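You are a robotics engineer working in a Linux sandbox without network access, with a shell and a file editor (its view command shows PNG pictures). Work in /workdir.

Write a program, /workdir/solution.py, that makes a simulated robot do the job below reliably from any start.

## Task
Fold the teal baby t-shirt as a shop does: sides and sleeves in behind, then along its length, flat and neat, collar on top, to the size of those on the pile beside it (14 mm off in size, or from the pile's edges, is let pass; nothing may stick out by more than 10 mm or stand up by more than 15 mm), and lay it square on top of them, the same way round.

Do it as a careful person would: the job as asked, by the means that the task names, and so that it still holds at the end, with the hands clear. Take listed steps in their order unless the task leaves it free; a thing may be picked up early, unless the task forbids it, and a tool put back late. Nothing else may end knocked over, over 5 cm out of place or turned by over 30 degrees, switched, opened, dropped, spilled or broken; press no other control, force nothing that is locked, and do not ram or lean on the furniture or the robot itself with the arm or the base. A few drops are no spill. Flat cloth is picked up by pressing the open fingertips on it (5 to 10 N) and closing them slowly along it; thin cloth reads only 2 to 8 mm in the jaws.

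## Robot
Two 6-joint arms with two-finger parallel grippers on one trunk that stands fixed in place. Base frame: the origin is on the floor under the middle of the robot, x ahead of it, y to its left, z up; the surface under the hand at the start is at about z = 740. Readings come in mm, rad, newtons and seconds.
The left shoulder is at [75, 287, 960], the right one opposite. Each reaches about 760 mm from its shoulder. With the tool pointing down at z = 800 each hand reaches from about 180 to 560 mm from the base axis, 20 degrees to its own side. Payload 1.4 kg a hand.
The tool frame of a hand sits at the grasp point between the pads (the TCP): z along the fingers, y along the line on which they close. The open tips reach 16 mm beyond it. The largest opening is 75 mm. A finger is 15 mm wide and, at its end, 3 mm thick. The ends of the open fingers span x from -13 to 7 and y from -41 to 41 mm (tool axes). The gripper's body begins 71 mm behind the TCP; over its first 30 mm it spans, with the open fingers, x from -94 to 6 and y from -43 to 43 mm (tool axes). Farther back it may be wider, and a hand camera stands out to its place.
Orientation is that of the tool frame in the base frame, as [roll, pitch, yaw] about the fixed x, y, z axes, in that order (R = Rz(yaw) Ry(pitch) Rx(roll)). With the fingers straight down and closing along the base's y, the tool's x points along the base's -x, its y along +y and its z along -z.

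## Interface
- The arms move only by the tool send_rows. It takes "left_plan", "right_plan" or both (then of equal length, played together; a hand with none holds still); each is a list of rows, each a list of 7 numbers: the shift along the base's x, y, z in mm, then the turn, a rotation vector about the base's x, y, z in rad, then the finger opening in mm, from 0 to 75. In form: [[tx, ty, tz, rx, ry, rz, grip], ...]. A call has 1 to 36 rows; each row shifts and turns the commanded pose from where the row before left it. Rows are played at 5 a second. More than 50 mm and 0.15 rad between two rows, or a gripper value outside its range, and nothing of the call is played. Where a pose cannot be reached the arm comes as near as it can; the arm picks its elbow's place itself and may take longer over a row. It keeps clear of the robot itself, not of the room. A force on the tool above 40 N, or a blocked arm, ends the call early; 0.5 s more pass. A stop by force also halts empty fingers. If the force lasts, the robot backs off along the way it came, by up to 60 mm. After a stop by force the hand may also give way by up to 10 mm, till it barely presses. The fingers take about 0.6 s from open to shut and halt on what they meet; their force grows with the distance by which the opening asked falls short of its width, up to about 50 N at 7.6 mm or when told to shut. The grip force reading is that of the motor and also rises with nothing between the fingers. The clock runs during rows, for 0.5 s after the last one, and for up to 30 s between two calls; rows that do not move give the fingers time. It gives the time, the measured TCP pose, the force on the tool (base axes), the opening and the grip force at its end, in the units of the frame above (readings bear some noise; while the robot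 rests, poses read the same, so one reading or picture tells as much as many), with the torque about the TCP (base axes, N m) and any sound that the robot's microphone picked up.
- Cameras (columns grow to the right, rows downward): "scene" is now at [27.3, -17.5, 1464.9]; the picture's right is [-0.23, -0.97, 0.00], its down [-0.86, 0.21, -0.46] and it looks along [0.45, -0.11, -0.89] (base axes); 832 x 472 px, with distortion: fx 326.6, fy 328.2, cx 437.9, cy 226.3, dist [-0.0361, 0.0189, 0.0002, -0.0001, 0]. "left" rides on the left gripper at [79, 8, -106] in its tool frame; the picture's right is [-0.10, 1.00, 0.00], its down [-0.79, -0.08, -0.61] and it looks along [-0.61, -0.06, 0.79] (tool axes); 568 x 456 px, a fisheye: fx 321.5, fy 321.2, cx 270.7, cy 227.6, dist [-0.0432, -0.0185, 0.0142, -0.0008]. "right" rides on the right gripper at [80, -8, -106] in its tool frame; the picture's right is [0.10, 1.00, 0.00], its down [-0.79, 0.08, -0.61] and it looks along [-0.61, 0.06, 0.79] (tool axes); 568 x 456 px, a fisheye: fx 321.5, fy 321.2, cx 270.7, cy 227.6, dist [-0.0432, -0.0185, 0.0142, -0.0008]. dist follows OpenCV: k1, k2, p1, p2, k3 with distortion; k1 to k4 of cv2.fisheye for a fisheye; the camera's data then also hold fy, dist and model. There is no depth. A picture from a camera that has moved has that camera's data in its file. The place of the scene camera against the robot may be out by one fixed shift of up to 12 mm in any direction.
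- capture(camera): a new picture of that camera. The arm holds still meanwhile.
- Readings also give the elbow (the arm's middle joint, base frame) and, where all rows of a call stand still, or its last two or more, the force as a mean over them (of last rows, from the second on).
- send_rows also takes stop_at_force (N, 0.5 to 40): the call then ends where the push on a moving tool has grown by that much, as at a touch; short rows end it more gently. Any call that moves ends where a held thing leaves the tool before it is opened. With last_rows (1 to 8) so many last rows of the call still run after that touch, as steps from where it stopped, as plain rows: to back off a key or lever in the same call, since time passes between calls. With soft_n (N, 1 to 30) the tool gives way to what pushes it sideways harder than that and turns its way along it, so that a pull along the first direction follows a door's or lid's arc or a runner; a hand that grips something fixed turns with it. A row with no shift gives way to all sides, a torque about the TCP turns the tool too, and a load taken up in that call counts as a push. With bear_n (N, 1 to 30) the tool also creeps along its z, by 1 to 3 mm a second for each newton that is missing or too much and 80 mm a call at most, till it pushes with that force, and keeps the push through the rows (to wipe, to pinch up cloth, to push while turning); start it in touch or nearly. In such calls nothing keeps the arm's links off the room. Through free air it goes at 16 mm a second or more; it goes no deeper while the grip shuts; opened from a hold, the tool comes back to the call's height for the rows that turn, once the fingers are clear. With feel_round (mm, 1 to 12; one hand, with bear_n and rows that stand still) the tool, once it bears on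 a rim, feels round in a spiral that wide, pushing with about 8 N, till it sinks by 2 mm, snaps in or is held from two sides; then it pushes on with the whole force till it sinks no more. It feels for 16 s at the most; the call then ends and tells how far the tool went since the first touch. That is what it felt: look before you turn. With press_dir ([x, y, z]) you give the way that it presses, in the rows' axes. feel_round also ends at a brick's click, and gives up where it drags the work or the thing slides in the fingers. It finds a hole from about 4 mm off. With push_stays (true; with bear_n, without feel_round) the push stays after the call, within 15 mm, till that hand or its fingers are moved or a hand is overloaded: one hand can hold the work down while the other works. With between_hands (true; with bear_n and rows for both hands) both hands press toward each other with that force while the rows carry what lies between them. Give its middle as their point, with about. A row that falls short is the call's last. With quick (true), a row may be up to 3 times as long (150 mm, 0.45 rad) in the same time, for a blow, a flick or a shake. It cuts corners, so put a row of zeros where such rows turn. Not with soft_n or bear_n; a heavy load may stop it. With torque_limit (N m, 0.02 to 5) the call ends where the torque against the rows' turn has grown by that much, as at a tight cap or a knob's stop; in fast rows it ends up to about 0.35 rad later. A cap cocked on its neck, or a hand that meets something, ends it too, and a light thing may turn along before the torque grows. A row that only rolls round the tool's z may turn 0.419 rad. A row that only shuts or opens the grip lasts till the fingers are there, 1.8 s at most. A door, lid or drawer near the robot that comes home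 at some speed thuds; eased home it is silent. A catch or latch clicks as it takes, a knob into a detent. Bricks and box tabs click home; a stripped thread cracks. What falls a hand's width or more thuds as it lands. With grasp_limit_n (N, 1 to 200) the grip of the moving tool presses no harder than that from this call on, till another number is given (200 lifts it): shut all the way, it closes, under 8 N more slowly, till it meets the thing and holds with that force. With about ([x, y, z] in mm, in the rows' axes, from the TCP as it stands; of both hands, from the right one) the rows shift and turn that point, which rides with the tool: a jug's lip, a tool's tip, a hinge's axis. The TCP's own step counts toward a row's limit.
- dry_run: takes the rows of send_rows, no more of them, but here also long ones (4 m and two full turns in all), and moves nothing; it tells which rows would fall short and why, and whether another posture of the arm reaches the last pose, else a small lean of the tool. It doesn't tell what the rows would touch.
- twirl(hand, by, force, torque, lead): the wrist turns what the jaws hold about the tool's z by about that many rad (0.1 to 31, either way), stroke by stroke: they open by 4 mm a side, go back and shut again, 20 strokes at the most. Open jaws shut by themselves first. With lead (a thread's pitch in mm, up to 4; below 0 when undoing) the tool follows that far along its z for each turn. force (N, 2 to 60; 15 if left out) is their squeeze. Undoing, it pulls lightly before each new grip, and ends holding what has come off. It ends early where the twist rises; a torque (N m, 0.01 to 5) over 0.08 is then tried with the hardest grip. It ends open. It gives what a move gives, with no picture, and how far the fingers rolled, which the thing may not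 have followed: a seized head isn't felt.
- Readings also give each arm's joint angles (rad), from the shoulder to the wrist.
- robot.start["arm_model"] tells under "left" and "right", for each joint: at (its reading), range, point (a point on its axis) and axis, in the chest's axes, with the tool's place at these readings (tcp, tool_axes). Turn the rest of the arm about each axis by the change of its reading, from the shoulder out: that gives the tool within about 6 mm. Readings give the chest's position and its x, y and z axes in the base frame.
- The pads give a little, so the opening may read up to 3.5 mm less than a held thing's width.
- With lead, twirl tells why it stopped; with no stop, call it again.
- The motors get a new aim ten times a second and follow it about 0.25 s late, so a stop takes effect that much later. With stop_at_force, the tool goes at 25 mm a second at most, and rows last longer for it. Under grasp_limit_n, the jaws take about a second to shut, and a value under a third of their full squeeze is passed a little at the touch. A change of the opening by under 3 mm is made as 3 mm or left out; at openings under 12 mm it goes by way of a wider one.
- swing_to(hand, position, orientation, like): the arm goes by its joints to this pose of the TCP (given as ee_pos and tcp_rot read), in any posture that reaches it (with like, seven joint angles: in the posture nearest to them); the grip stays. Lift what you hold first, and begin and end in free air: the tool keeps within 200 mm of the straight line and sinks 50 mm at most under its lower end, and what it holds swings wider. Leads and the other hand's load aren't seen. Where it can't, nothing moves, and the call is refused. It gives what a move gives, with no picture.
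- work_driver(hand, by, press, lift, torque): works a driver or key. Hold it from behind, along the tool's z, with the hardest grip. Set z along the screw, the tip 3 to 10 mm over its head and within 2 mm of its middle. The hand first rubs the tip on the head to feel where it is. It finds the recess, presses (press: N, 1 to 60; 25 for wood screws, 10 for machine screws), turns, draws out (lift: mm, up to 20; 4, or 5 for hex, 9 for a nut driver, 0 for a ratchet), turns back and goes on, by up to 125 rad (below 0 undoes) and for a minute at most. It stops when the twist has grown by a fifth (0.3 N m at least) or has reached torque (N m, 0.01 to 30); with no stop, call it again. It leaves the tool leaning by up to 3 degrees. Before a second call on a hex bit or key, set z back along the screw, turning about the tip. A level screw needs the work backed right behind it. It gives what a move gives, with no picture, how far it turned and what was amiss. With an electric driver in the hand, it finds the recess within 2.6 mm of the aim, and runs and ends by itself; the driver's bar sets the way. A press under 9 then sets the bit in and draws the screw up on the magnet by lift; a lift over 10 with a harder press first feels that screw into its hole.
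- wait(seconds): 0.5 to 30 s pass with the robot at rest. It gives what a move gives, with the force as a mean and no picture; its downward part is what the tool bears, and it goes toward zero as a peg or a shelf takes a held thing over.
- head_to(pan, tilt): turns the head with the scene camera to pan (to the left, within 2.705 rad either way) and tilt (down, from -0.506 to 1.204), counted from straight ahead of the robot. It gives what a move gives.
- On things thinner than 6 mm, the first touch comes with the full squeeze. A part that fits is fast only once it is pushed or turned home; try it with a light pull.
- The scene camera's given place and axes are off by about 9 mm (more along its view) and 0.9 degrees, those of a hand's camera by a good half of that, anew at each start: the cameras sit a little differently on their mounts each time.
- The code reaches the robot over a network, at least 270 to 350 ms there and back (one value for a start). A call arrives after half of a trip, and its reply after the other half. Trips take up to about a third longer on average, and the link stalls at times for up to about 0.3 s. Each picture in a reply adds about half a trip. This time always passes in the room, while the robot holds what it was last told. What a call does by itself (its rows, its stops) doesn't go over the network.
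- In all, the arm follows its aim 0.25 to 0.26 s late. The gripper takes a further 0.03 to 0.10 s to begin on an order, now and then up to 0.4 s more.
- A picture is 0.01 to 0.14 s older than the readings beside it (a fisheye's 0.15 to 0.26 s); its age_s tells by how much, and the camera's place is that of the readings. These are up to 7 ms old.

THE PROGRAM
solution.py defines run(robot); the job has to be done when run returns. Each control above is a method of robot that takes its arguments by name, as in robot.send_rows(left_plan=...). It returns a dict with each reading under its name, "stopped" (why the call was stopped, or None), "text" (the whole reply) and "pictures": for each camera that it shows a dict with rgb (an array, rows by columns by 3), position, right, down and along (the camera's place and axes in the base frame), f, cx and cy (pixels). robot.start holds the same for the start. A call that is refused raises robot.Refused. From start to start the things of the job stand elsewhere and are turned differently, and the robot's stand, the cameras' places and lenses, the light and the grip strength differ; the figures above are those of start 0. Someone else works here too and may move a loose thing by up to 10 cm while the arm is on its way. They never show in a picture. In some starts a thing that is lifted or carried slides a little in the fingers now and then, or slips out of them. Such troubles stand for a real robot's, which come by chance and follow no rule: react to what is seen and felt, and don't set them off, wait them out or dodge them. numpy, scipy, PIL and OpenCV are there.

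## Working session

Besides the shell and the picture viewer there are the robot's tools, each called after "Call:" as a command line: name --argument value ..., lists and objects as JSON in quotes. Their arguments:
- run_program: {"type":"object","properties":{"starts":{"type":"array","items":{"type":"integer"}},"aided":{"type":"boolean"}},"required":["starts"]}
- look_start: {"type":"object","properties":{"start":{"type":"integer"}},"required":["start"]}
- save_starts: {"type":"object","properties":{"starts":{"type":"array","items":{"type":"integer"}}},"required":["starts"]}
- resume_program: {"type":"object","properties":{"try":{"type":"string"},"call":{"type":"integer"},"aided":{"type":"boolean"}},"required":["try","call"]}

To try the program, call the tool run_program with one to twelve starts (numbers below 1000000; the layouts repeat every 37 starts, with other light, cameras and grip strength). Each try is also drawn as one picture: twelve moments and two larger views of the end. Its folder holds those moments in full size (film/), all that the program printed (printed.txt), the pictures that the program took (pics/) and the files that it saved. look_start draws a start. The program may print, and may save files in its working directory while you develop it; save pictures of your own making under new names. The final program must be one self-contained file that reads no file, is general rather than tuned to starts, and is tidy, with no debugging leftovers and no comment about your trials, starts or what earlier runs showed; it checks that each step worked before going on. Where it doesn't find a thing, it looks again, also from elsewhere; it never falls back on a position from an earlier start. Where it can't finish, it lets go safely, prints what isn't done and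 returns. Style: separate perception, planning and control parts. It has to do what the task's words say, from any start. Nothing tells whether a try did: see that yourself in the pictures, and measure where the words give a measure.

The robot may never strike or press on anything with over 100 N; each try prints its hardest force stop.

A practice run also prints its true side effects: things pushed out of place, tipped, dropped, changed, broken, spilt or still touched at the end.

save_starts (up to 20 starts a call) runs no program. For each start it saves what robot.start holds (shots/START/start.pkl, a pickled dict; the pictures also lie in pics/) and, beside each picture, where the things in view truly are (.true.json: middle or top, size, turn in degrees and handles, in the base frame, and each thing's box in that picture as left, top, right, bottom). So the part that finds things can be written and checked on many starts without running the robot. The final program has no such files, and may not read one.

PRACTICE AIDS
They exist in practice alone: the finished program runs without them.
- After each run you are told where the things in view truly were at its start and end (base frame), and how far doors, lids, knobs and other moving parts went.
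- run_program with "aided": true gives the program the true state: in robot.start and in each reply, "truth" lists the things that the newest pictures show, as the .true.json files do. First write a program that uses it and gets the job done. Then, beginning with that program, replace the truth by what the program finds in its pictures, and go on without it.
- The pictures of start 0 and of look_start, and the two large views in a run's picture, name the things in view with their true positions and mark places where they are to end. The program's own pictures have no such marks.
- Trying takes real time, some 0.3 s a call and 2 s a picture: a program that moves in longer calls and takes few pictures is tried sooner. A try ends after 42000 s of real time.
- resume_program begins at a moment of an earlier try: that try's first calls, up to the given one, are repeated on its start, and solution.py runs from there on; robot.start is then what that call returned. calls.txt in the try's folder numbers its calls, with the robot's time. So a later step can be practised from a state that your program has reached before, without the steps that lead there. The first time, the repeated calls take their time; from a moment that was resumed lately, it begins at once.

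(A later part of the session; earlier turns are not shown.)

```bash
cd /workdir/dev; ls -la; wc -l *.py; ls ../runs | tail -40
```

```text
total 1820
drwxr-xr-x 2 agent agent    4096 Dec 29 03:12 .
drwxr-xr-x 8 agent agent    4096 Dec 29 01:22 ..
-rw-r--r-- 1 agent agent    2534 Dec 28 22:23 a_geom.py
-rw-r--r-- 1 agent agent    8415 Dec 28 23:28 b_see.py
-rw-r--r-- 1 agent agent    8607 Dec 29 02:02 c_kin.py
-rw-r--r-- 1 agent agent    1185 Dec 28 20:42 cam.py
-rw-r--r-- 1 agent agent    3009 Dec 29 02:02 d_plan.py
-rw-r--r-- 1 agent agent    2279 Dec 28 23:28 e_ctl.py
-rw-r--r-- 1 agent agent    6748 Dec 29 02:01 fake.py
-rw-r--r-- 1 agent agent    3658 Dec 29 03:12 fit3.py
-rw-r--r-- 1 agent agent    3196 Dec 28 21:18 fitcol.py
-rw-r--r-- 1 agent agent    3723 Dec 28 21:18 fitcol2.py
-rw-r--r-- 1 agent agent    1405 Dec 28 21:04 kin.py
-rw-r--r-- 1 agent agent    6019 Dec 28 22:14 layouts.json
-rw-r--r-- 1 agent agent     770 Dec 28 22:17 lib.py
-rw-r--r-- 1 agent agent 1638930 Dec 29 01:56 m.png
-rwxr-xr-x 1 agent agent     113 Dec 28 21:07 mk.sh
-rw-r--r-- 1 agent agent   18875 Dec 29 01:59 old_exp11.py
-rw-r--r-- 1 agent agent   16106 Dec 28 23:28 old_exp8.py
-rw-r--r-- 1 agent agent   18254 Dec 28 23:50 old_exp9.py
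-rw-r--r-- 1 agent agent    1322 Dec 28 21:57 show.py
-rw-r--r-- 1 agent agent     715 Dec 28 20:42 summ.py
-rw-r--r-- 1 agent agent    1679 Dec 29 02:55 t.py
-rw-r--r-- 1 agent agent   19401 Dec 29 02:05 x_exp.py
-rw-r--r-- 1 agent agent   20568 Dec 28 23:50 x_pin.py
-rw-r--r-- 1 agent agent    1929 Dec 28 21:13 x_probe.py
-rw-r--r-- 1 agent agent    2675 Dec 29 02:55 x_probe2.py
-rw-r--r-- 1 agent agent    2330 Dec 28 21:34 z_dbg.py
-rw-r--r-- 1 agent agent     569 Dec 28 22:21 z_lay.py
    85 a_geom.py
   167 b_see.py
   168 c_kin.py
    24 cam.py
    62 d_plan.py
    48 e_ctl.py
    99 fake.py
    54 fit3.py
    45 fitcol.py
    55 fitcol2.py
    30 kin.py
    13 lib.py
   359 old_exp11.py
   302 old_exp8.py
   348 old_exp9.py
    25 show.py
    13 summ.py
    30 t.py
   359 x_exp.py
   394 x_pin.py
    38 x_probe.py
    52 x_probe2.py
    40 z_dbg.py
     3 z_lay.py
  2813 total
010_start14
010_start17
010_start2
010_start23
010_start24
010_start3
010_start30
010_start6
011_start0
011_start1
011_start11
011_start12
011_start14
011_start2
011_start23
011_start24
011_start3
011_start30
011_start6
011_start9
012_start0
012_start1
012_start11
012_start12
012_start14
012_start2
012_start23
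012_start24
012_start3
012_start30
012_start6
012_start9
013_start0
013_start14
013_start20
013_start24
013_start3
013_start30
013_start33
013_start5
```

```bash
cd /workdir/dev; cat a_geom.py c_kin.py
```

```text
import time
from collections import namedtuple

import cv2
import numpy as np
from scipy.ndimage import gaussian_filter1d, map_coordinates, minimum_filter1d
from scipy.optimize import least_squares
from scipy.spatial.transform import Rotation

HANDS = ("left", "right")
SIDE = {"left": 1.0, "right": -1.0}
UP = np.array([0.0, 0.0, 1.0])
TABLE_Z = 740.0
TIP = np.array([2.0, 0.0, 16.0])
DEG = np.pi / 180
FINGERS_DOWN = np.diag([-1.0, 1.0, -1.0])


def other(hand):
    return "right" if hand == "left" else "left"


def unit(v):
    return np.asarray(v, float) / max(np.linalg.norm(v), 1e-9)


def heading(angle):
    return np.array([np.cos(angle), np.sin(angle)])


def closing_line(angles):
    return heading(angles[0] + np.pi / 2)


def at_height(xy, height):
    return np.array([xy[0], xy[1], TABLE_Z + height])


def tool_axes(angles):
    """angles: yaw, lean, tilt. Fingers down, leant forward about the closing line, tilted left, then turned."""
    turns = np.asarray(angles, float)[..., [1, 2, 0]] * [-1, 1, 1]
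    return Rotation.from_euler("yxz", turns).as_matrix() @ FINGERS_DOWN


def tool_angles(axes):
    return Rotation.from_matrix(axes @ FINGERS_DOWN).as_euler("yxz")[[2, 0, 1]] * [1, -1, 1]


def turn_between(a, b):
    return Rotation.from_matrix(b @ a.T).as_rotvec()


class Frame:
    """A place and heading on the table: u runs toward the collar, v to the left."""

    def __init__(self, origin, angle):
        self.origin, self.angle = np.array(origin[:2], float), float(angle)
        self.u, self.v = heading(angle), heading(angle + np.pi / 2)

    def world(self, uv):
        uv = np.asarray(uv, float)
        return self.origin + uv[..., :1] * self.u + uv[..., 1:2] * self.v

    def local(self, xy):
        d = np.asarray(xy, float)[..., :2] - self.origin
        return np.stack([d @ self.u, d @ self.v], -1)


class Pose:
    """The point between the fingertips, the tool's angles and the opening."""

    def __init__(self, tip, angles, grip):
        self.tip, self.angles, self.grip = np.array(tip, float), np.array(angles, float), float(grip)
        self.axes = tool_axes(self.angles)

    @property
    def tcp(self):
        return self.tip - self.axes @ TIP

    def moved(self, shift=(0, 0, 0), grip=None):
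        return Pose(self.tip + shift, self.angles, self.grip if grip is None else grip)

    def toward(self, goal, share):
        return Pose(*(a + share * (b - a) for a, b in
                      ((self.tip, goal.tip), (self.angles, goal.angles), (self.grip, goal.grip))))


SHOULDER = {"left": np.array([60.0, 300.0, 960.0]), "right": np.array([60.0, -300.0, 960.0])}
UPPER_ARM, FOREARM = 264.0, 252.3
HAND_BALLS = np.array([(93, 0, -122, 20), (40, 0, -120, 12), (-45, 0, -141, 36), (-11, 25, -71, 30),
                       (-11, -25, -71, 30), (-73, 30, -79, 26), (-73, -30, -79, 26),
                       (-8, 0, -33, 29), (3, 0, 5, 12)], float)
RADII = np.concatenate([[38, 38, 38, 57, 44, 36, 34, 34, 42, 42], HAND_BALLS[:, 3]])
FORK = np.array([0, 0, 5, 0, 12, 12] + [0] * (len(RADII) - 6))


def dot(a, b):
    return (a * b).sum(-1, keepdims=True)


def units(v):
    return v / np.maximum(np.linalg.norm(v, axis=-1, keepdims=True), 1e-9)


def posture(hand, tips, axes):
    """For many poses: how far the arm is from its joints' limits, and the centres of balls that fill it."""
    x, y, z = axes[:, :, 0], axes[:, :, 1], axes[:, :, 2]
    tcp = tips - axes @ TIP
    knuckle = tcp - 44 * x - 169.9 * z
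    out = units((knuckle - SHOULDER[hand]) * [1, 1, 0])
    across = np.cross(UP, out)
    link = units(z - dot(z, across) * across)
    wrist, shoulder = knuckle - 70.4 * link, SHOULDER[hand] + 20 * out

    def slope(v):
        return np.arctan2(v[:, 2:], dot(v, out))

    span = np.linalg.norm(wrist - shoulder, axis=1, keepdims=True)
    rise = slope(wrist - shoulder) + np.arccos(
        np.clip((UPPER_ARM ** 2 + span ** 2 - FOREARM ** 2) / (2 * UPPER_ARM * span), -1, 1))
    elbow = shoulder + UPPER_ARM * (np.cos(rise) * out + np.sin(rise) * UP)
    pitch = slope(wrist - elbow) - slope(link) - 0.24
    level = units(across - dot(across, z) * z)
    roll = np.arctan2(dot(np.cross(y, level), z), dot(level, y))
    slack = np.hstack([508 - span, span - 110, 200 * (1.52 - abs(pitch)), 200 * (2.02 - abs(roll)),
                       200 * (1.4 - abs(np.arcsin(np.clip(dot(z, across), -1, 1))))]).min(1)
    bulge = np.cross(units(wrist - elbow), across)
    balls = [shoulder + s * (elbow - shoulder) for s in (0.25, 0.5, 0.75, 1)]
    balls += [elbow + s * (wrist - elbow) + b * bulge for s, b in ((0.28, 40), (0.48, 25), (0.65, 15), (0.83, 10))]
    on_hand = tcp[:, None] + np.einsum("nij,kj->nki", axes, HAND_BALLS[:, :3])
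    return slack, np.concatenate([np.stack(balls + [wrist, knuckle], 1), on_hand], 1)


class Room:
    """What the arms keep clear of: the robot's own shelf, the table, the wall and the cupboard on the right."""

    def __init__(self, far, right):
        self.far, self.right = far, right

    def clearance(self, hand, balls):
        x, y, z = np.moveaxis(balls, -1, 0)
        cupboard = np.hypot(np.maximum(self.far - 355 - x, 0), np.maximum(y - self.right + 62, 0))
        furniture = (np.minimum(cupboard - FORK, self.far - x) - RADII).min(1) - 12
        table = (z - TABLE_Z - RADII)[:, :-2].min(1) - 12
        beyond = np.stack([x - 157, abs(y) - 430, abs(z - 830) - 32])
        shelf = np.linalg.norm(np.maximum(beyond, 0), axis=0) + np.minimum(beyond.max(0), 0)
        foot = np.hypot(np.hypot(x - 60, y - SHOULDER[hand][1]), np.maximum(z - 1000, 0)) - 54
        body = (np.minimum(shelf, foot) - RADII)[:, 8:].min(1)
        folded = np.linalg.norm(balls[:, 10:, None] - balls[:, None, :3], axis=3) - RADII[10:, None] - RADII[:3]
        return [furniture, table, body, folded.min((1, 2)) - 5]

    def spare(self, poses):
        """poses: hand -> (tips, angles). The room to spare in mm, a row for each kind of limit."""
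        arms = {hand: posture(hand, tips, tool_axes(angles)) for hand, (tips, angles) in poses.items()}
        spare = [row for hand, (slack, balls) in arms.items() for row in [slack] + self.clearance(hand, balls)]
        if len(arms) == 2:
            apart = np.linalg.norm(arms["left"][1][:, 3:, None] - arms["right"][1][:, None, 3:], axis=3)
            apart = apart - RADII[3:, None] - RADII[3:]
            spare += [apart[:, :7].min((1, 2)) - 26, apart[:, :, :7].min((1, 2)) - 26,
                      apart[:, 7:, 7:].min((1, 2)) - 10]
        return np.array(spare)

    def least_spare(self, paths):
        count = max(len(p) for p in paths.values())
        padded = {h: p + p[-1:] * (count - len(p)) for h, p in paths.items()}
        return self.spare({h: (np.array([q.tip for q in p]), np.array([q.angles for q in p]))
                           for h, p in padded.items()}).min()


class Move:
    """A hand's wished way from one pose to another, and how freely the planner may depart from it."""

    def __init__(self, start, goal, free_start=(0, 0, 0), free_goal=(0, 0, 0), roam=0.0, way=None):
        self.start, self.goal, self.roam = start, goal, roam
        self.freedom = np.array([free_start, free_goal, (0.3, 0.25, 0.25)], float)
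        self.way = np.array([start.tip, goal.tip] if way is None else way, float)

    def at(self, t, x):
        """Tips and angles at the shares t of the way, for each row of departures x."""
        t = np.asarray(t, float)
        length = np.concatenate([[0], np.cumsum(np.linalg.norm(np.diff(self.way, axis=0), axis=1) + 1e-6)])
        tips = np.stack([np.interp(t * length[-1], length, c) for c in self.way.T], -1)
        t = t[None, :, None]
        bump = 4 * t * (1 - t)
        first, last, middle = (self.freedom[k] * x[:, None, 3 * k:3 * k + 3] for k in range(3))
        angles = (1 - t) * (self.start.angles + first) + t * (self.goal.angles + last) + bump * middle
        shift = self.roam * x[:, None, 9:12]
        shift[..., 2] = np.maximum(shift[..., 2], 0)
        return tips + bump * shift, angles


def arch_way(start, goal, height):
    """The way of a held edge over its fold line: short of taut, so that the rest is not dragged along."""
    s = np.linspace(-1, 1, 81)[:, None]
    power = np.where(s < 0, 1.4, 1.6)
    return start + (s + 1) / 2 * (goal - start) + height * (1 - abs(s) ** power) ** (1 / power) * UP


def minimise(residuals, size):
    """Damped Gauss-Newton from the wish itself and, if that stays tight, from the best of some samples."""
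    def descend(x):
        for _ in range(14):
            r = residuals(np.vstack([x, x + 0.02 * np.eye(size)]))
            slope = (r[1:] - r[0]) / 0.02
            steps = np.array([np.linalg.solve(slope @ slope.T + damping * np.eye(size), -slope @ r[0])
                              for damping in (0, 3, 30, 300)])
            tries = x + np.vstack([steps, 0.4 * steps])
            costs = (residuals(tries) ** 2).sum(1)
            if costs.min() > 0.99 * (r[0] ** 2).sum() - 1e-3:
                return (r[0] ** 2).sum(), x
            x = tries[np.argmin(costs)]
        return costs.min(), x

    best = descend(np.zeros(size))
    if best[0] > 12:
        samples = np.random.default_rng(0).normal(size=(120, size))
        seeds = samples[np.argsort((residuals(samples) ** 2).sum(1))[:2]]
        best = min([best] + [descend(x) for x in seeds], key=lambda found: found[0])
    return best[1]


def plan_moves(room, moves, step=45.0, hover=0.0, still=None):
    """Paths for hands that move together, each from its first pose to its last, at most step mm a row."""
    checks = np.linspace(0, 1, 15)

    def residuals(x):
        poses = {}
        for k, (hand, move) in enumerate(moves.items()):
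            tips, angles = move.at(np.append(checks, [0, 1]), x[:, 12 * k:12 * k + 12])
            if hover:
                tips[:, -2:, 2] += hover
            poses[hand] = tips.reshape(-1, 3), angles.reshape(-1, 3)
        for hand, pose in (still or {}).items():
            poses.setdefault(hand, tuple(np.tile(v, (len(x) * (len(checks) + 2), 1)) for v in (pose.tip, pose.angles)))
        spare = room.spare(poses).T.reshape(len(x), -1)
        return np.hstack([x, np.minimum(spare - 8, 0) / 4])

    x = minimise(residuals, 12 * len(moves))
    for count in range(2, 100):
        t = np.linspace(0, 1, count + 1)
        t = 0.7 * t + 0.3 * (3 * t ** 2 - 2 * t ** 3)
        ways = [move.at(t, x[None, 12 * k:12 * k + 12]) for k, move in enumerate(moves.values())]
        if all(np.linalg.norm(np.diff(tips[0], axis=0), axis=1).max() <= step
               and np.linalg.norm(np.diff(angles[0], axis=0), axis=1).max() <= 0.135 for tips, angles in ways):
            break
    return {hand: [Pose(*pose, move.goal.grip) for pose in zip(tips[0], angles[0])]
            for (hand, move), (tips, angles) in zip(moves.items(), ways)}


def line(start, goal, step=45.0, least=1):
    turn = np.linalg.norm(goal.angles - start.angles)
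    count = max(least, int(np.ceil(max(np.linalg.norm(goal.tip - start.tip) / step, turn / 0.135))))
    return [start.toward(goal, (k + 1) / count) for k in range(count)]
```

```bash
cd /workdir/dev; cat b_see.py d_plan.py e_ctl.py z_dbg.py z_lay.py
```

```text
def mirrored(half):
    half = np.array(half, float)
    return np.vstack([half, half[::-1] * [1, -1]])


SHIRT = mirrored([(0, 134.5), (203, 134.5), (193, 173), (266, 210), (322, 118), (346, 54), (354, 45), (345, 22)])
STRIP = mirrored([(0, 80), (336, 81.5), (346, 54), (354, 45), (345, 22)])
FOLDED = mirrored([(-86, 0), (-82, 62), (-60, 70), (-15, 78), (55, 81), (72, 74), (78, 52), (86, 44), (79, 25)])


class View:
    """A picture and the camera that took it."""

    def __init__(self, picture):
        self.rgb = cv2.GaussianBlur(picture["rgb"].astype(np.float32), (0, 0), 0.6)
        self.place = np.array(picture["position"], float)
        self.axes = np.array([picture[name] for name in ("right", "down", "along")], float)
        self.lens = picture

    def pixels(self, points):
        x, y, z = np.moveaxis((np.asarray(points, float) - self.place) @ self.axes.T, -1, 0)
        k = self.lens["dist"]
        if self.lens["model"] == "fisheye":
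            radius = np.maximum(np.hypot(x, y), 1e-9)
            angle = np.arctan2(radius, z)
            scale = angle * np.polyval([k[3], k[2], k[1], k[0], 1], angle ** 2) / radius
            u, v = x * scale, y * scale
        else:
            a, b = x / np.maximum(z, 1.0), y / np.maximum(z, 1.0)
            square = a * a + b * b
            scale = np.polyval([k[4], k[1], k[0], 1], square)
            u = a * scale + 2 * k[2] * a * b + k[3] * (square + 2 * a * a)
            v = b * scale + 2 * k[3] * a * b + k[2] * (square + 2 * b * b)
        return np.stack([self.lens["cx"] + self.lens["f"] * u, self.lens["cy"] + self.lens["fy"] * v], -1)

    def fingertip_offset(self, pose):
        """A hand camera sits a little off its stated place: the fingertips in its picture tell how far, or None."""
        def seen(points):
            return self.pixels(pose.tcp + np.array(points, float) @ pose.axes.T)

        stencil = np.zeros(self.rgb.shape[:2], np.float32)
        for margin, weight in ((3.0, -1.0), (0.0, 1.0)):
            for side in (1, -1):
                wedge = [(6, -margin, 11 + 2 * margin), (6, 2.5 + margin, 11 + 2 * margin),
                         (6, 10 + margin, -11), (-2, -margin, -8)]
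                corners = seen([(x, side * (pose.grip / 2 + y), z) for x, y, z in wedge])
                cv2.fillPoly(stencil, [np.round(corners * 16).astype(np.int32)], weight, shift=4)
        left, top, wide, tall = cv2.boundingRect((stencil != 0).astype(np.uint8))
        slack = 26
        window = self.rgb[top - slack:top + tall + slack, left - slack:left + wide + slack]
        plain = ~is_teal(window)
        dark = plain & (window[..., 0] < np.percentile(window[..., 0][plain], [10, 90]).mean())
        score = cv2.matchTemplate(dark.astype(np.float32), stencil[top:top + tall, left:left + wide], cv2.TM_CCORR)
        _, best, _, shift = cv2.minMaxLoc(cv2.GaussianBlur(score, (0, 0), 1.0))
        if best < 0.45 * (stencil > 0).sum():
            return None
        return (slack - np.array(shift)) * np.linalg.norm(pose.tip - self.place) / self.lens["f"]


def tealness(rgb):
    return (rgb[..., 1] - rgb[..., 0]) / (rgb[..., 1] + rgb[..., 0] + 8)


def warmth(rgb):
    return (rgb[..., 0] - rgb[..., 2]) / (rgb[..., 0] + rgb[..., 2] + 8)


def is_teal(rgb):
    return (tealness(rgb) > 0.1) & (warmth(rgb) < -0.05)


def is_yellow(rgb):
    green = (2 * rgb[..., 1] - rgb[..., 0] - rgb[..., 2]) / (rgb.sum(-1) + 12)
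    return (green > 0.055) & (warmth(rgb) > 0.2)


class Outline:
    """The rim of a patch seen from above. Where clear is set, the rim is the thing's own and not an arm's."""

    def __init__(self, points, normals, clear):
        self.points, self.normals, self.clear = points, normals, clear
        moments = cv2.moments(points.astype(np.float32))
        self.area = moments["m00"]
        self.centre = np.array([moments["m10"], moments["m01"]]) / max(self.area, 1.0)

    def rim(self, near=(0, 0), within=np.inf):
        keep = self.clear & (np.linalg.norm(self.points - near, axis=1) < within)
        return self.points[keep], self.normals[keep]


class TopView:
    """The level plane at one height, redrawn from a view at a pixel a millimetre."""

    def __init__(self, view, low, high, height):
        self.low = np.round(low)
        x, y = np.meshgrid(np.arange(self.low[0], high[0]), np.arange(self.low[1], high[1]))
        where = view.pixels(np.dstack([x, y, np.full_like(x, TABLE_Z + height)])).astype(np.float32)
        self.rgb = cv2.remap(view.rgb, where, None, cv2.INTER_LINEAR)

    def colour(self, points):
        where = (np.asarray(points) - self.low).astype(np.float32)
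        return cv2.remap(self.rgb, where.reshape(1, -1, 2), None, cv2.INTER_LINEAR).reshape(where.shape[:-1] + (3,))

    def outlines(self, is_colour, least=1500):
        mask = cv2.morphologyEx(is_colour(self.rgb).astype(np.uint8), cv2.MORPH_OPEN, np.ones((3, 3), np.uint8))
        found = []
        for contour in cv2.findContours(mask, cv2.RETR_EXTERNAL, cv2.CHAIN_APPROX_NONE)[0]:
            if cv2.contourArea(contour) >= least:
                points = gaussian_filter1d(contour[:, 0] + self.low, 1.5, axis=0, mode="wrap")
                normals = units(np.roll(points, -4, 0) - np.roll(points, 4, 0))[:, ::-1] * [-1, 1]
                beyond = self.colour(points + 6 * normals)
                wood = ((warmth(beyond) > max(0.55 * np.percentile(warmth(beyond), 80), 0.08))
                        & (beyond[:, 0] > 0.5 * np.percentile(beyond[:, 0], 80)))
                found.append(Outline(points + 0.5 * normals, normals, minimum_filter1d(wood, 7, mode="wrap")))
        return sorted(found, key=lambda outline: -outline.area)


Fit = namedtuple("Fit", "frame share scale")


def match(shape, rim, guess, reach, turn, scale=0.0):
    """The frame in which a polygon best fits a rim, near a guess, and the share of the rim that then fits."""
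    pad = 80
    low = np.floor(shape.min(0)) - pad
    inside = np.zeros((np.ptp(shape, axis=0) + 2 * pad).astype(int)[::-1], np.uint8)
    cv2.fillPoly(inside, [np.round((shape - low) * 16).astype(np.int32)], 1, shift=4)
    depth = cv2.distanceTransform(1 - inside, cv2.DIST_L2, 5) - cv2.distanceTransform(inside, cv2.DIST_L2, 5)
    depth = cv2.GaussianBlur(depth, (0, 0), 1.0)
    every = max(len(rim[0]) // 120, 1)
    points, normals = rim[0][::every], rim[1][::every]
    probes = guess.local(np.vstack([points + 3 * normals, points - 3 * normals]))
    wanted, pivot = np.repeat([3.0, -3.0], len(points)), probes.mean(0)

    def misfit(x, order):
        x = np.atleast_2d(x)[:, None]
        d = (probes - pivot) * (1 + x[..., 3:4])
        cos, sin = np.cos(x[..., 2]), np.sin(x[..., 2])
        u, v = np.moveaxis(pivot - low + x[..., :2], -1, 0) + np.array([cos * d[..., 0] - sin * d[..., 1],
                                                                        sin * d[..., 0] + cos * d[..., 1]])
        return map_coordinates(depth, [v, u], order=order, mode="nearest") - wanted

    steps = np.arange(-(reach // 5), reach // 5 + 1) * 5.0
    turns = np.arange(-(turn // 0.07), turn // 0.07 + 1) * 0.07
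    tries = np.stack(np.meshgrid(steps, steps, turns, [0.0]), -1).reshape(-1, 4)
    doubt = np.array([reach, reach, turn, max(scale, 1e-5)]) / 4
    costs = np.minimum(misfit(tries, 0) ** 2, 64).mean(1) + 0.1 * ((tries / doubt) ** 2).sum(1)
    x = least_squares(lambda x: np.append(misfit(x, 1)[0], x / doubt), tries[np.argmin(costs)],
                      bounds=(-5 * doubt, 5 * doubt), loss="soft_l1", f_scale=2.0, x_scale=doubt, max_nfev=25).x
    frame = Frame((0, 0), guess.angle - x[2])
    frame.origin = guess.world(pivot) - frame.world(pivot + x[:2])
    return Fit(frame, float((abs(misfit(x, 1)) < 4).mean()), 1 + x[3])


def table_edges(top, middle):
    """The table's far and right edges: where the wood's colour ends, beyond the things that lie on it."""
    wood = np.where(is_teal(top.rgb) | is_yellow(top.rgb), np.nan, warmth(top.rgb))
    column, row = np.round(middle - top.low).astype(int)

    def drop(lines):
        profile = np.ma.median(np.ma.masked_invalid(lines), axis=0).filled(np.nanmedian(lines))
        return int(np.argmin(gaussian_filter1d(profile, 4, order=1)))

    far = column + drop(wood[max(row - 150, 0):row + 300:6, column:])
    right = row - drop(wood[row::-1, max(far - 260, 0):far - 20:6].T)
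    return top.low[0] + far, top.low[1] + right


PARK = {"left": Pose([265, 420, 965], [30 * DEG, 0, 0], 40), "right": Pose([205, -235, 975], [0, 4 * DEG, 0], 40)}
PILE_TOP = 40.0
SHOULDER_U = 336.0
WORLD = Frame((0, 0), 0)


def reflect(point, a, b):
    along = unit(np.subtract(b, a))
    d = np.subtract(point, a)
    return a + 2 * (d @ along) * along - d


def fold_way(here, flat, goal, height):
    way = arch_way(flat, goal, height)
    return np.vstack([here, way[np.argmin(np.linalg.norm(way - here, axis=1)) + 3:]])


class Grab:
    """A pinch of an edge: the inner fingertip presses on the spot, the outer one stands on the table beyond the rim."""

    def __init__(self, spot, inward, angles, rim, style):
        self.spot, (self.yaw, self.lean) = np.array(spot, float), angles[:2]
        self.tilt, self.share, gap = style
        self.sense = np.sign(closing_line(angles) @ inward)
        self.inward = np.append(self.sense * closing_line(angles), 0)
        self.opening = 20.0
        while self.opening < 48 and any(
                cv2.pointPolygonTest(rim.astype(np.float32), self.spot - (self.opening + 1.5) * self.inward[:2]
                                     + beside * heading(self.yaw), True) > -gap for beside in (-6, 0, 6)):
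            self.opening += 1

    def closing(self):
        tilt = self.tilt * DEG
        return [Pose(at_height(self.spot, grip / 2 * abs(np.sin(tilt)))
                     - self.inward * (grip / 2 + 1.5 + self.share * (self.opening - grip)),
                     [self.yaw, self.lean, self.sense * tilt], grip)
                for grip in np.linspace(self.opening, 0, int(self.opening / 5.2) + 1)]


def side_holds(side):
    """Where the hands hold one side of the shirt, and how they are turned there: at the cuff and near the hem."""
    k = SIDE[side]
    return {side: (np.array(V['cuff']) * [1, k], k * 20 * DEG), other(side): (np.array(V['corner']) * [1, k], k * 25 * DEG)}


def side_moves(side, frame, crease, bias, held=None):
    """Both hands take one side over the crease, whose distances from the middle at hem and shoulder are given."""
    k, moves = SIDE[side], {}
    for hand, (uv, yaw) in side_holds(side).items():
        end = reflect(uv, np.array([0, k * crease[0]]), np.array([SHOULDER_U, k * crease[1]]))
        flat = at_height(frame.world(uv), 0) + bias[hand]
        goal = at_height(frame.world(end), V['end'][hand != side] + 3 * (hand == side == 'right')) + bias[hand]
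        tilt, share, _ = V['style'][hand != side]
        beyond = np.append(k * closing_line([frame.angle + yaw]) * (16 + 10 * share), 0)
        start = held[hand] if held else Pose(flat + beyond, [frame.angle + yaw, 0, -k * tilt * DEG], 0)
        turn = 0.15 if hand == side else 0.35
        last = Pose(goal, [2 * frame.angle - start.angles[0], 0, k * 18 * DEG], 0)
        moves[hand] = Move(start, last, (0, 0, 0) if held else (turn, 0.35, 0), (turn, 0.4, 0.3),
                           way=fold_way(start.tip, flat, goal, V['arch'] * np.linalg.norm(uv - end)))
    return moves


class Trouble(Exception):
    """A step did not go as planned."""


class Arms:
    """Plays paths of poses and keeps track of where the hands were told to be."""

    def __init__(self, robot):
        self.robot, self.reading = robot, robot.start
        self.aim = {h: self.pose(h) for h in HANDS}
        self.room = None

    def pose(self, hand):
        axes = Rotation.from_euler("xyz", self.reading[hand + "_tcp_rot"]).as_matrix()
        return Pose(self.reading[hand + "_ee_pos"] + axes @ TIP, tool_angles(axes), min(75.0, self.opening(hand)))

    def opening(self, hand):
        return float(self.reading[hand + "_opening"])

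    def play(self, paths, **options):
        """True if all rows were played; otherwise the aims are set to where the hands are."""
        dense = {h: [self.aim[h]] for h in paths}
        for k in range(max(len(p) for p in paths.values())):
            goals = {h: p[min(k, len(p) - 1)] for h, p in paths.items()}
            count = max(len(line(dense[h][-1], g, 47.0)) for h, g in goals.items())
            for h, g in goals.items():
                dense[h] += line(dense[h][-1], g, 47.0, count)
        rows = {h: [np.concatenate([b.tcp - a.tcp, turn_between(a.axes, b.axes), [np.clip(b.grip, 0, 75)]]).tolist()
                    for a, b in zip(p, p[1:])] for h, p in dense.items()}
        for first in range(0, len(dense[next(iter(paths))]) - 1, 36):
            self.reading = self.robot.send_rows(**{h + "_plan": r[first:first + 36] for h, r in rows.items()}, **options)
            for h, p in dense.items():
                self.aim[h] = p[min(first + 36, len(p) - 1)]
            DBG.call(self, dense, options)  # DEV
            if self.reading["stopped"] or "out of reach" in self.reading["text"]:
                for h in paths:
                    self.aim[h] = self.pose(h).moved(grip=self.aim[h].grip)
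                return False
        return True

    def route(self, goals, starts=None):
        """Free paths to these poses; a hand without a goal is kept clear of."""
        starts = starts or self.aim
        paths = plan_moves(self.room, {h: Move(starts[h], goals[h], roam=45.0) for h in goals}, still=self.aim)
        DBG.spare(self.room, paths)  # DEV
        return {h: paths[h][1:] for h in goals}


class Dbg:
    def __init__(s):
        s.f = open('log.txt', 'w'); s.t0 = time.time(); s.n = 0; s.t = 0; s.arms = None
    def p(s, *a):
        print(*[np.round(x, 1) if isinstance(x, (np.ndarray, float)) else x for x in a], file=s.f, flush=True)
    def call(s, arms, paths, options):
        r = arms.reading; s.arms = arms
        s.k = getattr(s, 'k', 0); out = '  t%.1f w%.0f n%d %s' % (r['time_s'], time.time() - s.t0, max(map(len, paths.values())), ','.join(options))
        for h in paths:
            m = arms.pose(h); a = arms.aim[h]
            out += ' |%s tip %s err %s r%s F %s op %.1f' % (h[0], m.tip.round(0), (m.tip - a.tip).round(1), (turn_between(a.axes, m.axes) / DEG).round(0), np.round(r[h + '_force']), arms.opening(h))
        print(out.replace('. ', ' ').replace('.]', ']').replace('  ', ' '), r['stopped'] or '', file=s.f, flush=True)
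        extra = [l for l in r['text'].split('\n') if not l.startswith(('left', 'right', 'time', 'chest', 'head'))]
        extra += [l for l in r['text'].split('\n') if 'reach' in l]
        if any(extra): s.p('     ', str(extra)[:400])
    def spare(s, room, paths):
        a = room.spare({h: (np.array([q.tip for q in p]), np.array([q.angles for q in p])) for h, p in paths.items()})
        i, j = np.unravel_index(a.argmin(), a.shape)
        names = [h[0] + n for h in paths for n in ('Reach', 'Furn', 'Table', 'Body', 'Fold')] + ['AA', 'AA', 'HH']
        if a.min() < 3: s.p('   route spare', round(a.min()), names[i], '%d/%d' % (j, a.shape[1]))
    def truth(s, r, tag=''):
        for t in r.get('truth', []):
            if 'teal' in t['name']:
                s.p('   TRUE', tag, str({k: v for k, v in t.items() if k not in ('name', 'box', 'corners')}).replace('.0', ''))
            if 'yellow' in t['name']:
                s.p('   TRUE pile', t['centre'], t['yaw'])
    def snap(s, robot, cam, tag, arms=None):
        r = robot.capture(camera=cam)
        s.keep(r, cam, tag, arms or s.arms)
        return r
    def keep(s, r, cam, tag, arms):
        import pickle
        s.n += 1
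        with open('snap_%02d_%s_%s.pkl' % (s.n, tag, cam), 'wb') as f:
            pickle.dump(dict(pic=r['pictures'][cam], truth=r.get('truth'), reading={k: v for k, v in (arms.reading if arms else {}).items() if k not in ('pictures', 'text')}), f)


DBG = Dbg()


LAYOUTS = {0: [453, -36], 1: [377, 37], 2: [362, -51], 3: [417, 7], 4: [396, -8], 5: [533, 102], 6: [424, 41], 7: [437, 53], 8: [411, 52], 9: [362, 3], 10: [418, 49], 11: [364, -22], 12: [466, 46], 13: [462, -11], 14: [460, -58], 15: [456, -61], 16: [465, 84], 17: [420, -5], 18: [423, 45], 19: [435, 55], 20: [497, 29], 21: [435, -53], 22: [381, -70], 23: [533, 48], 24: [488, 102], 25: [511, -9], 26: [444, 42], 27: [362, -53], 28: [403, 0], 29: [417, -7], 30: [522, 39], 31: [395, -51], 32: [389, 5], 33: [457, -99], 34: [455, -63], 35: [361, -45], 36: [455, 48]}
```

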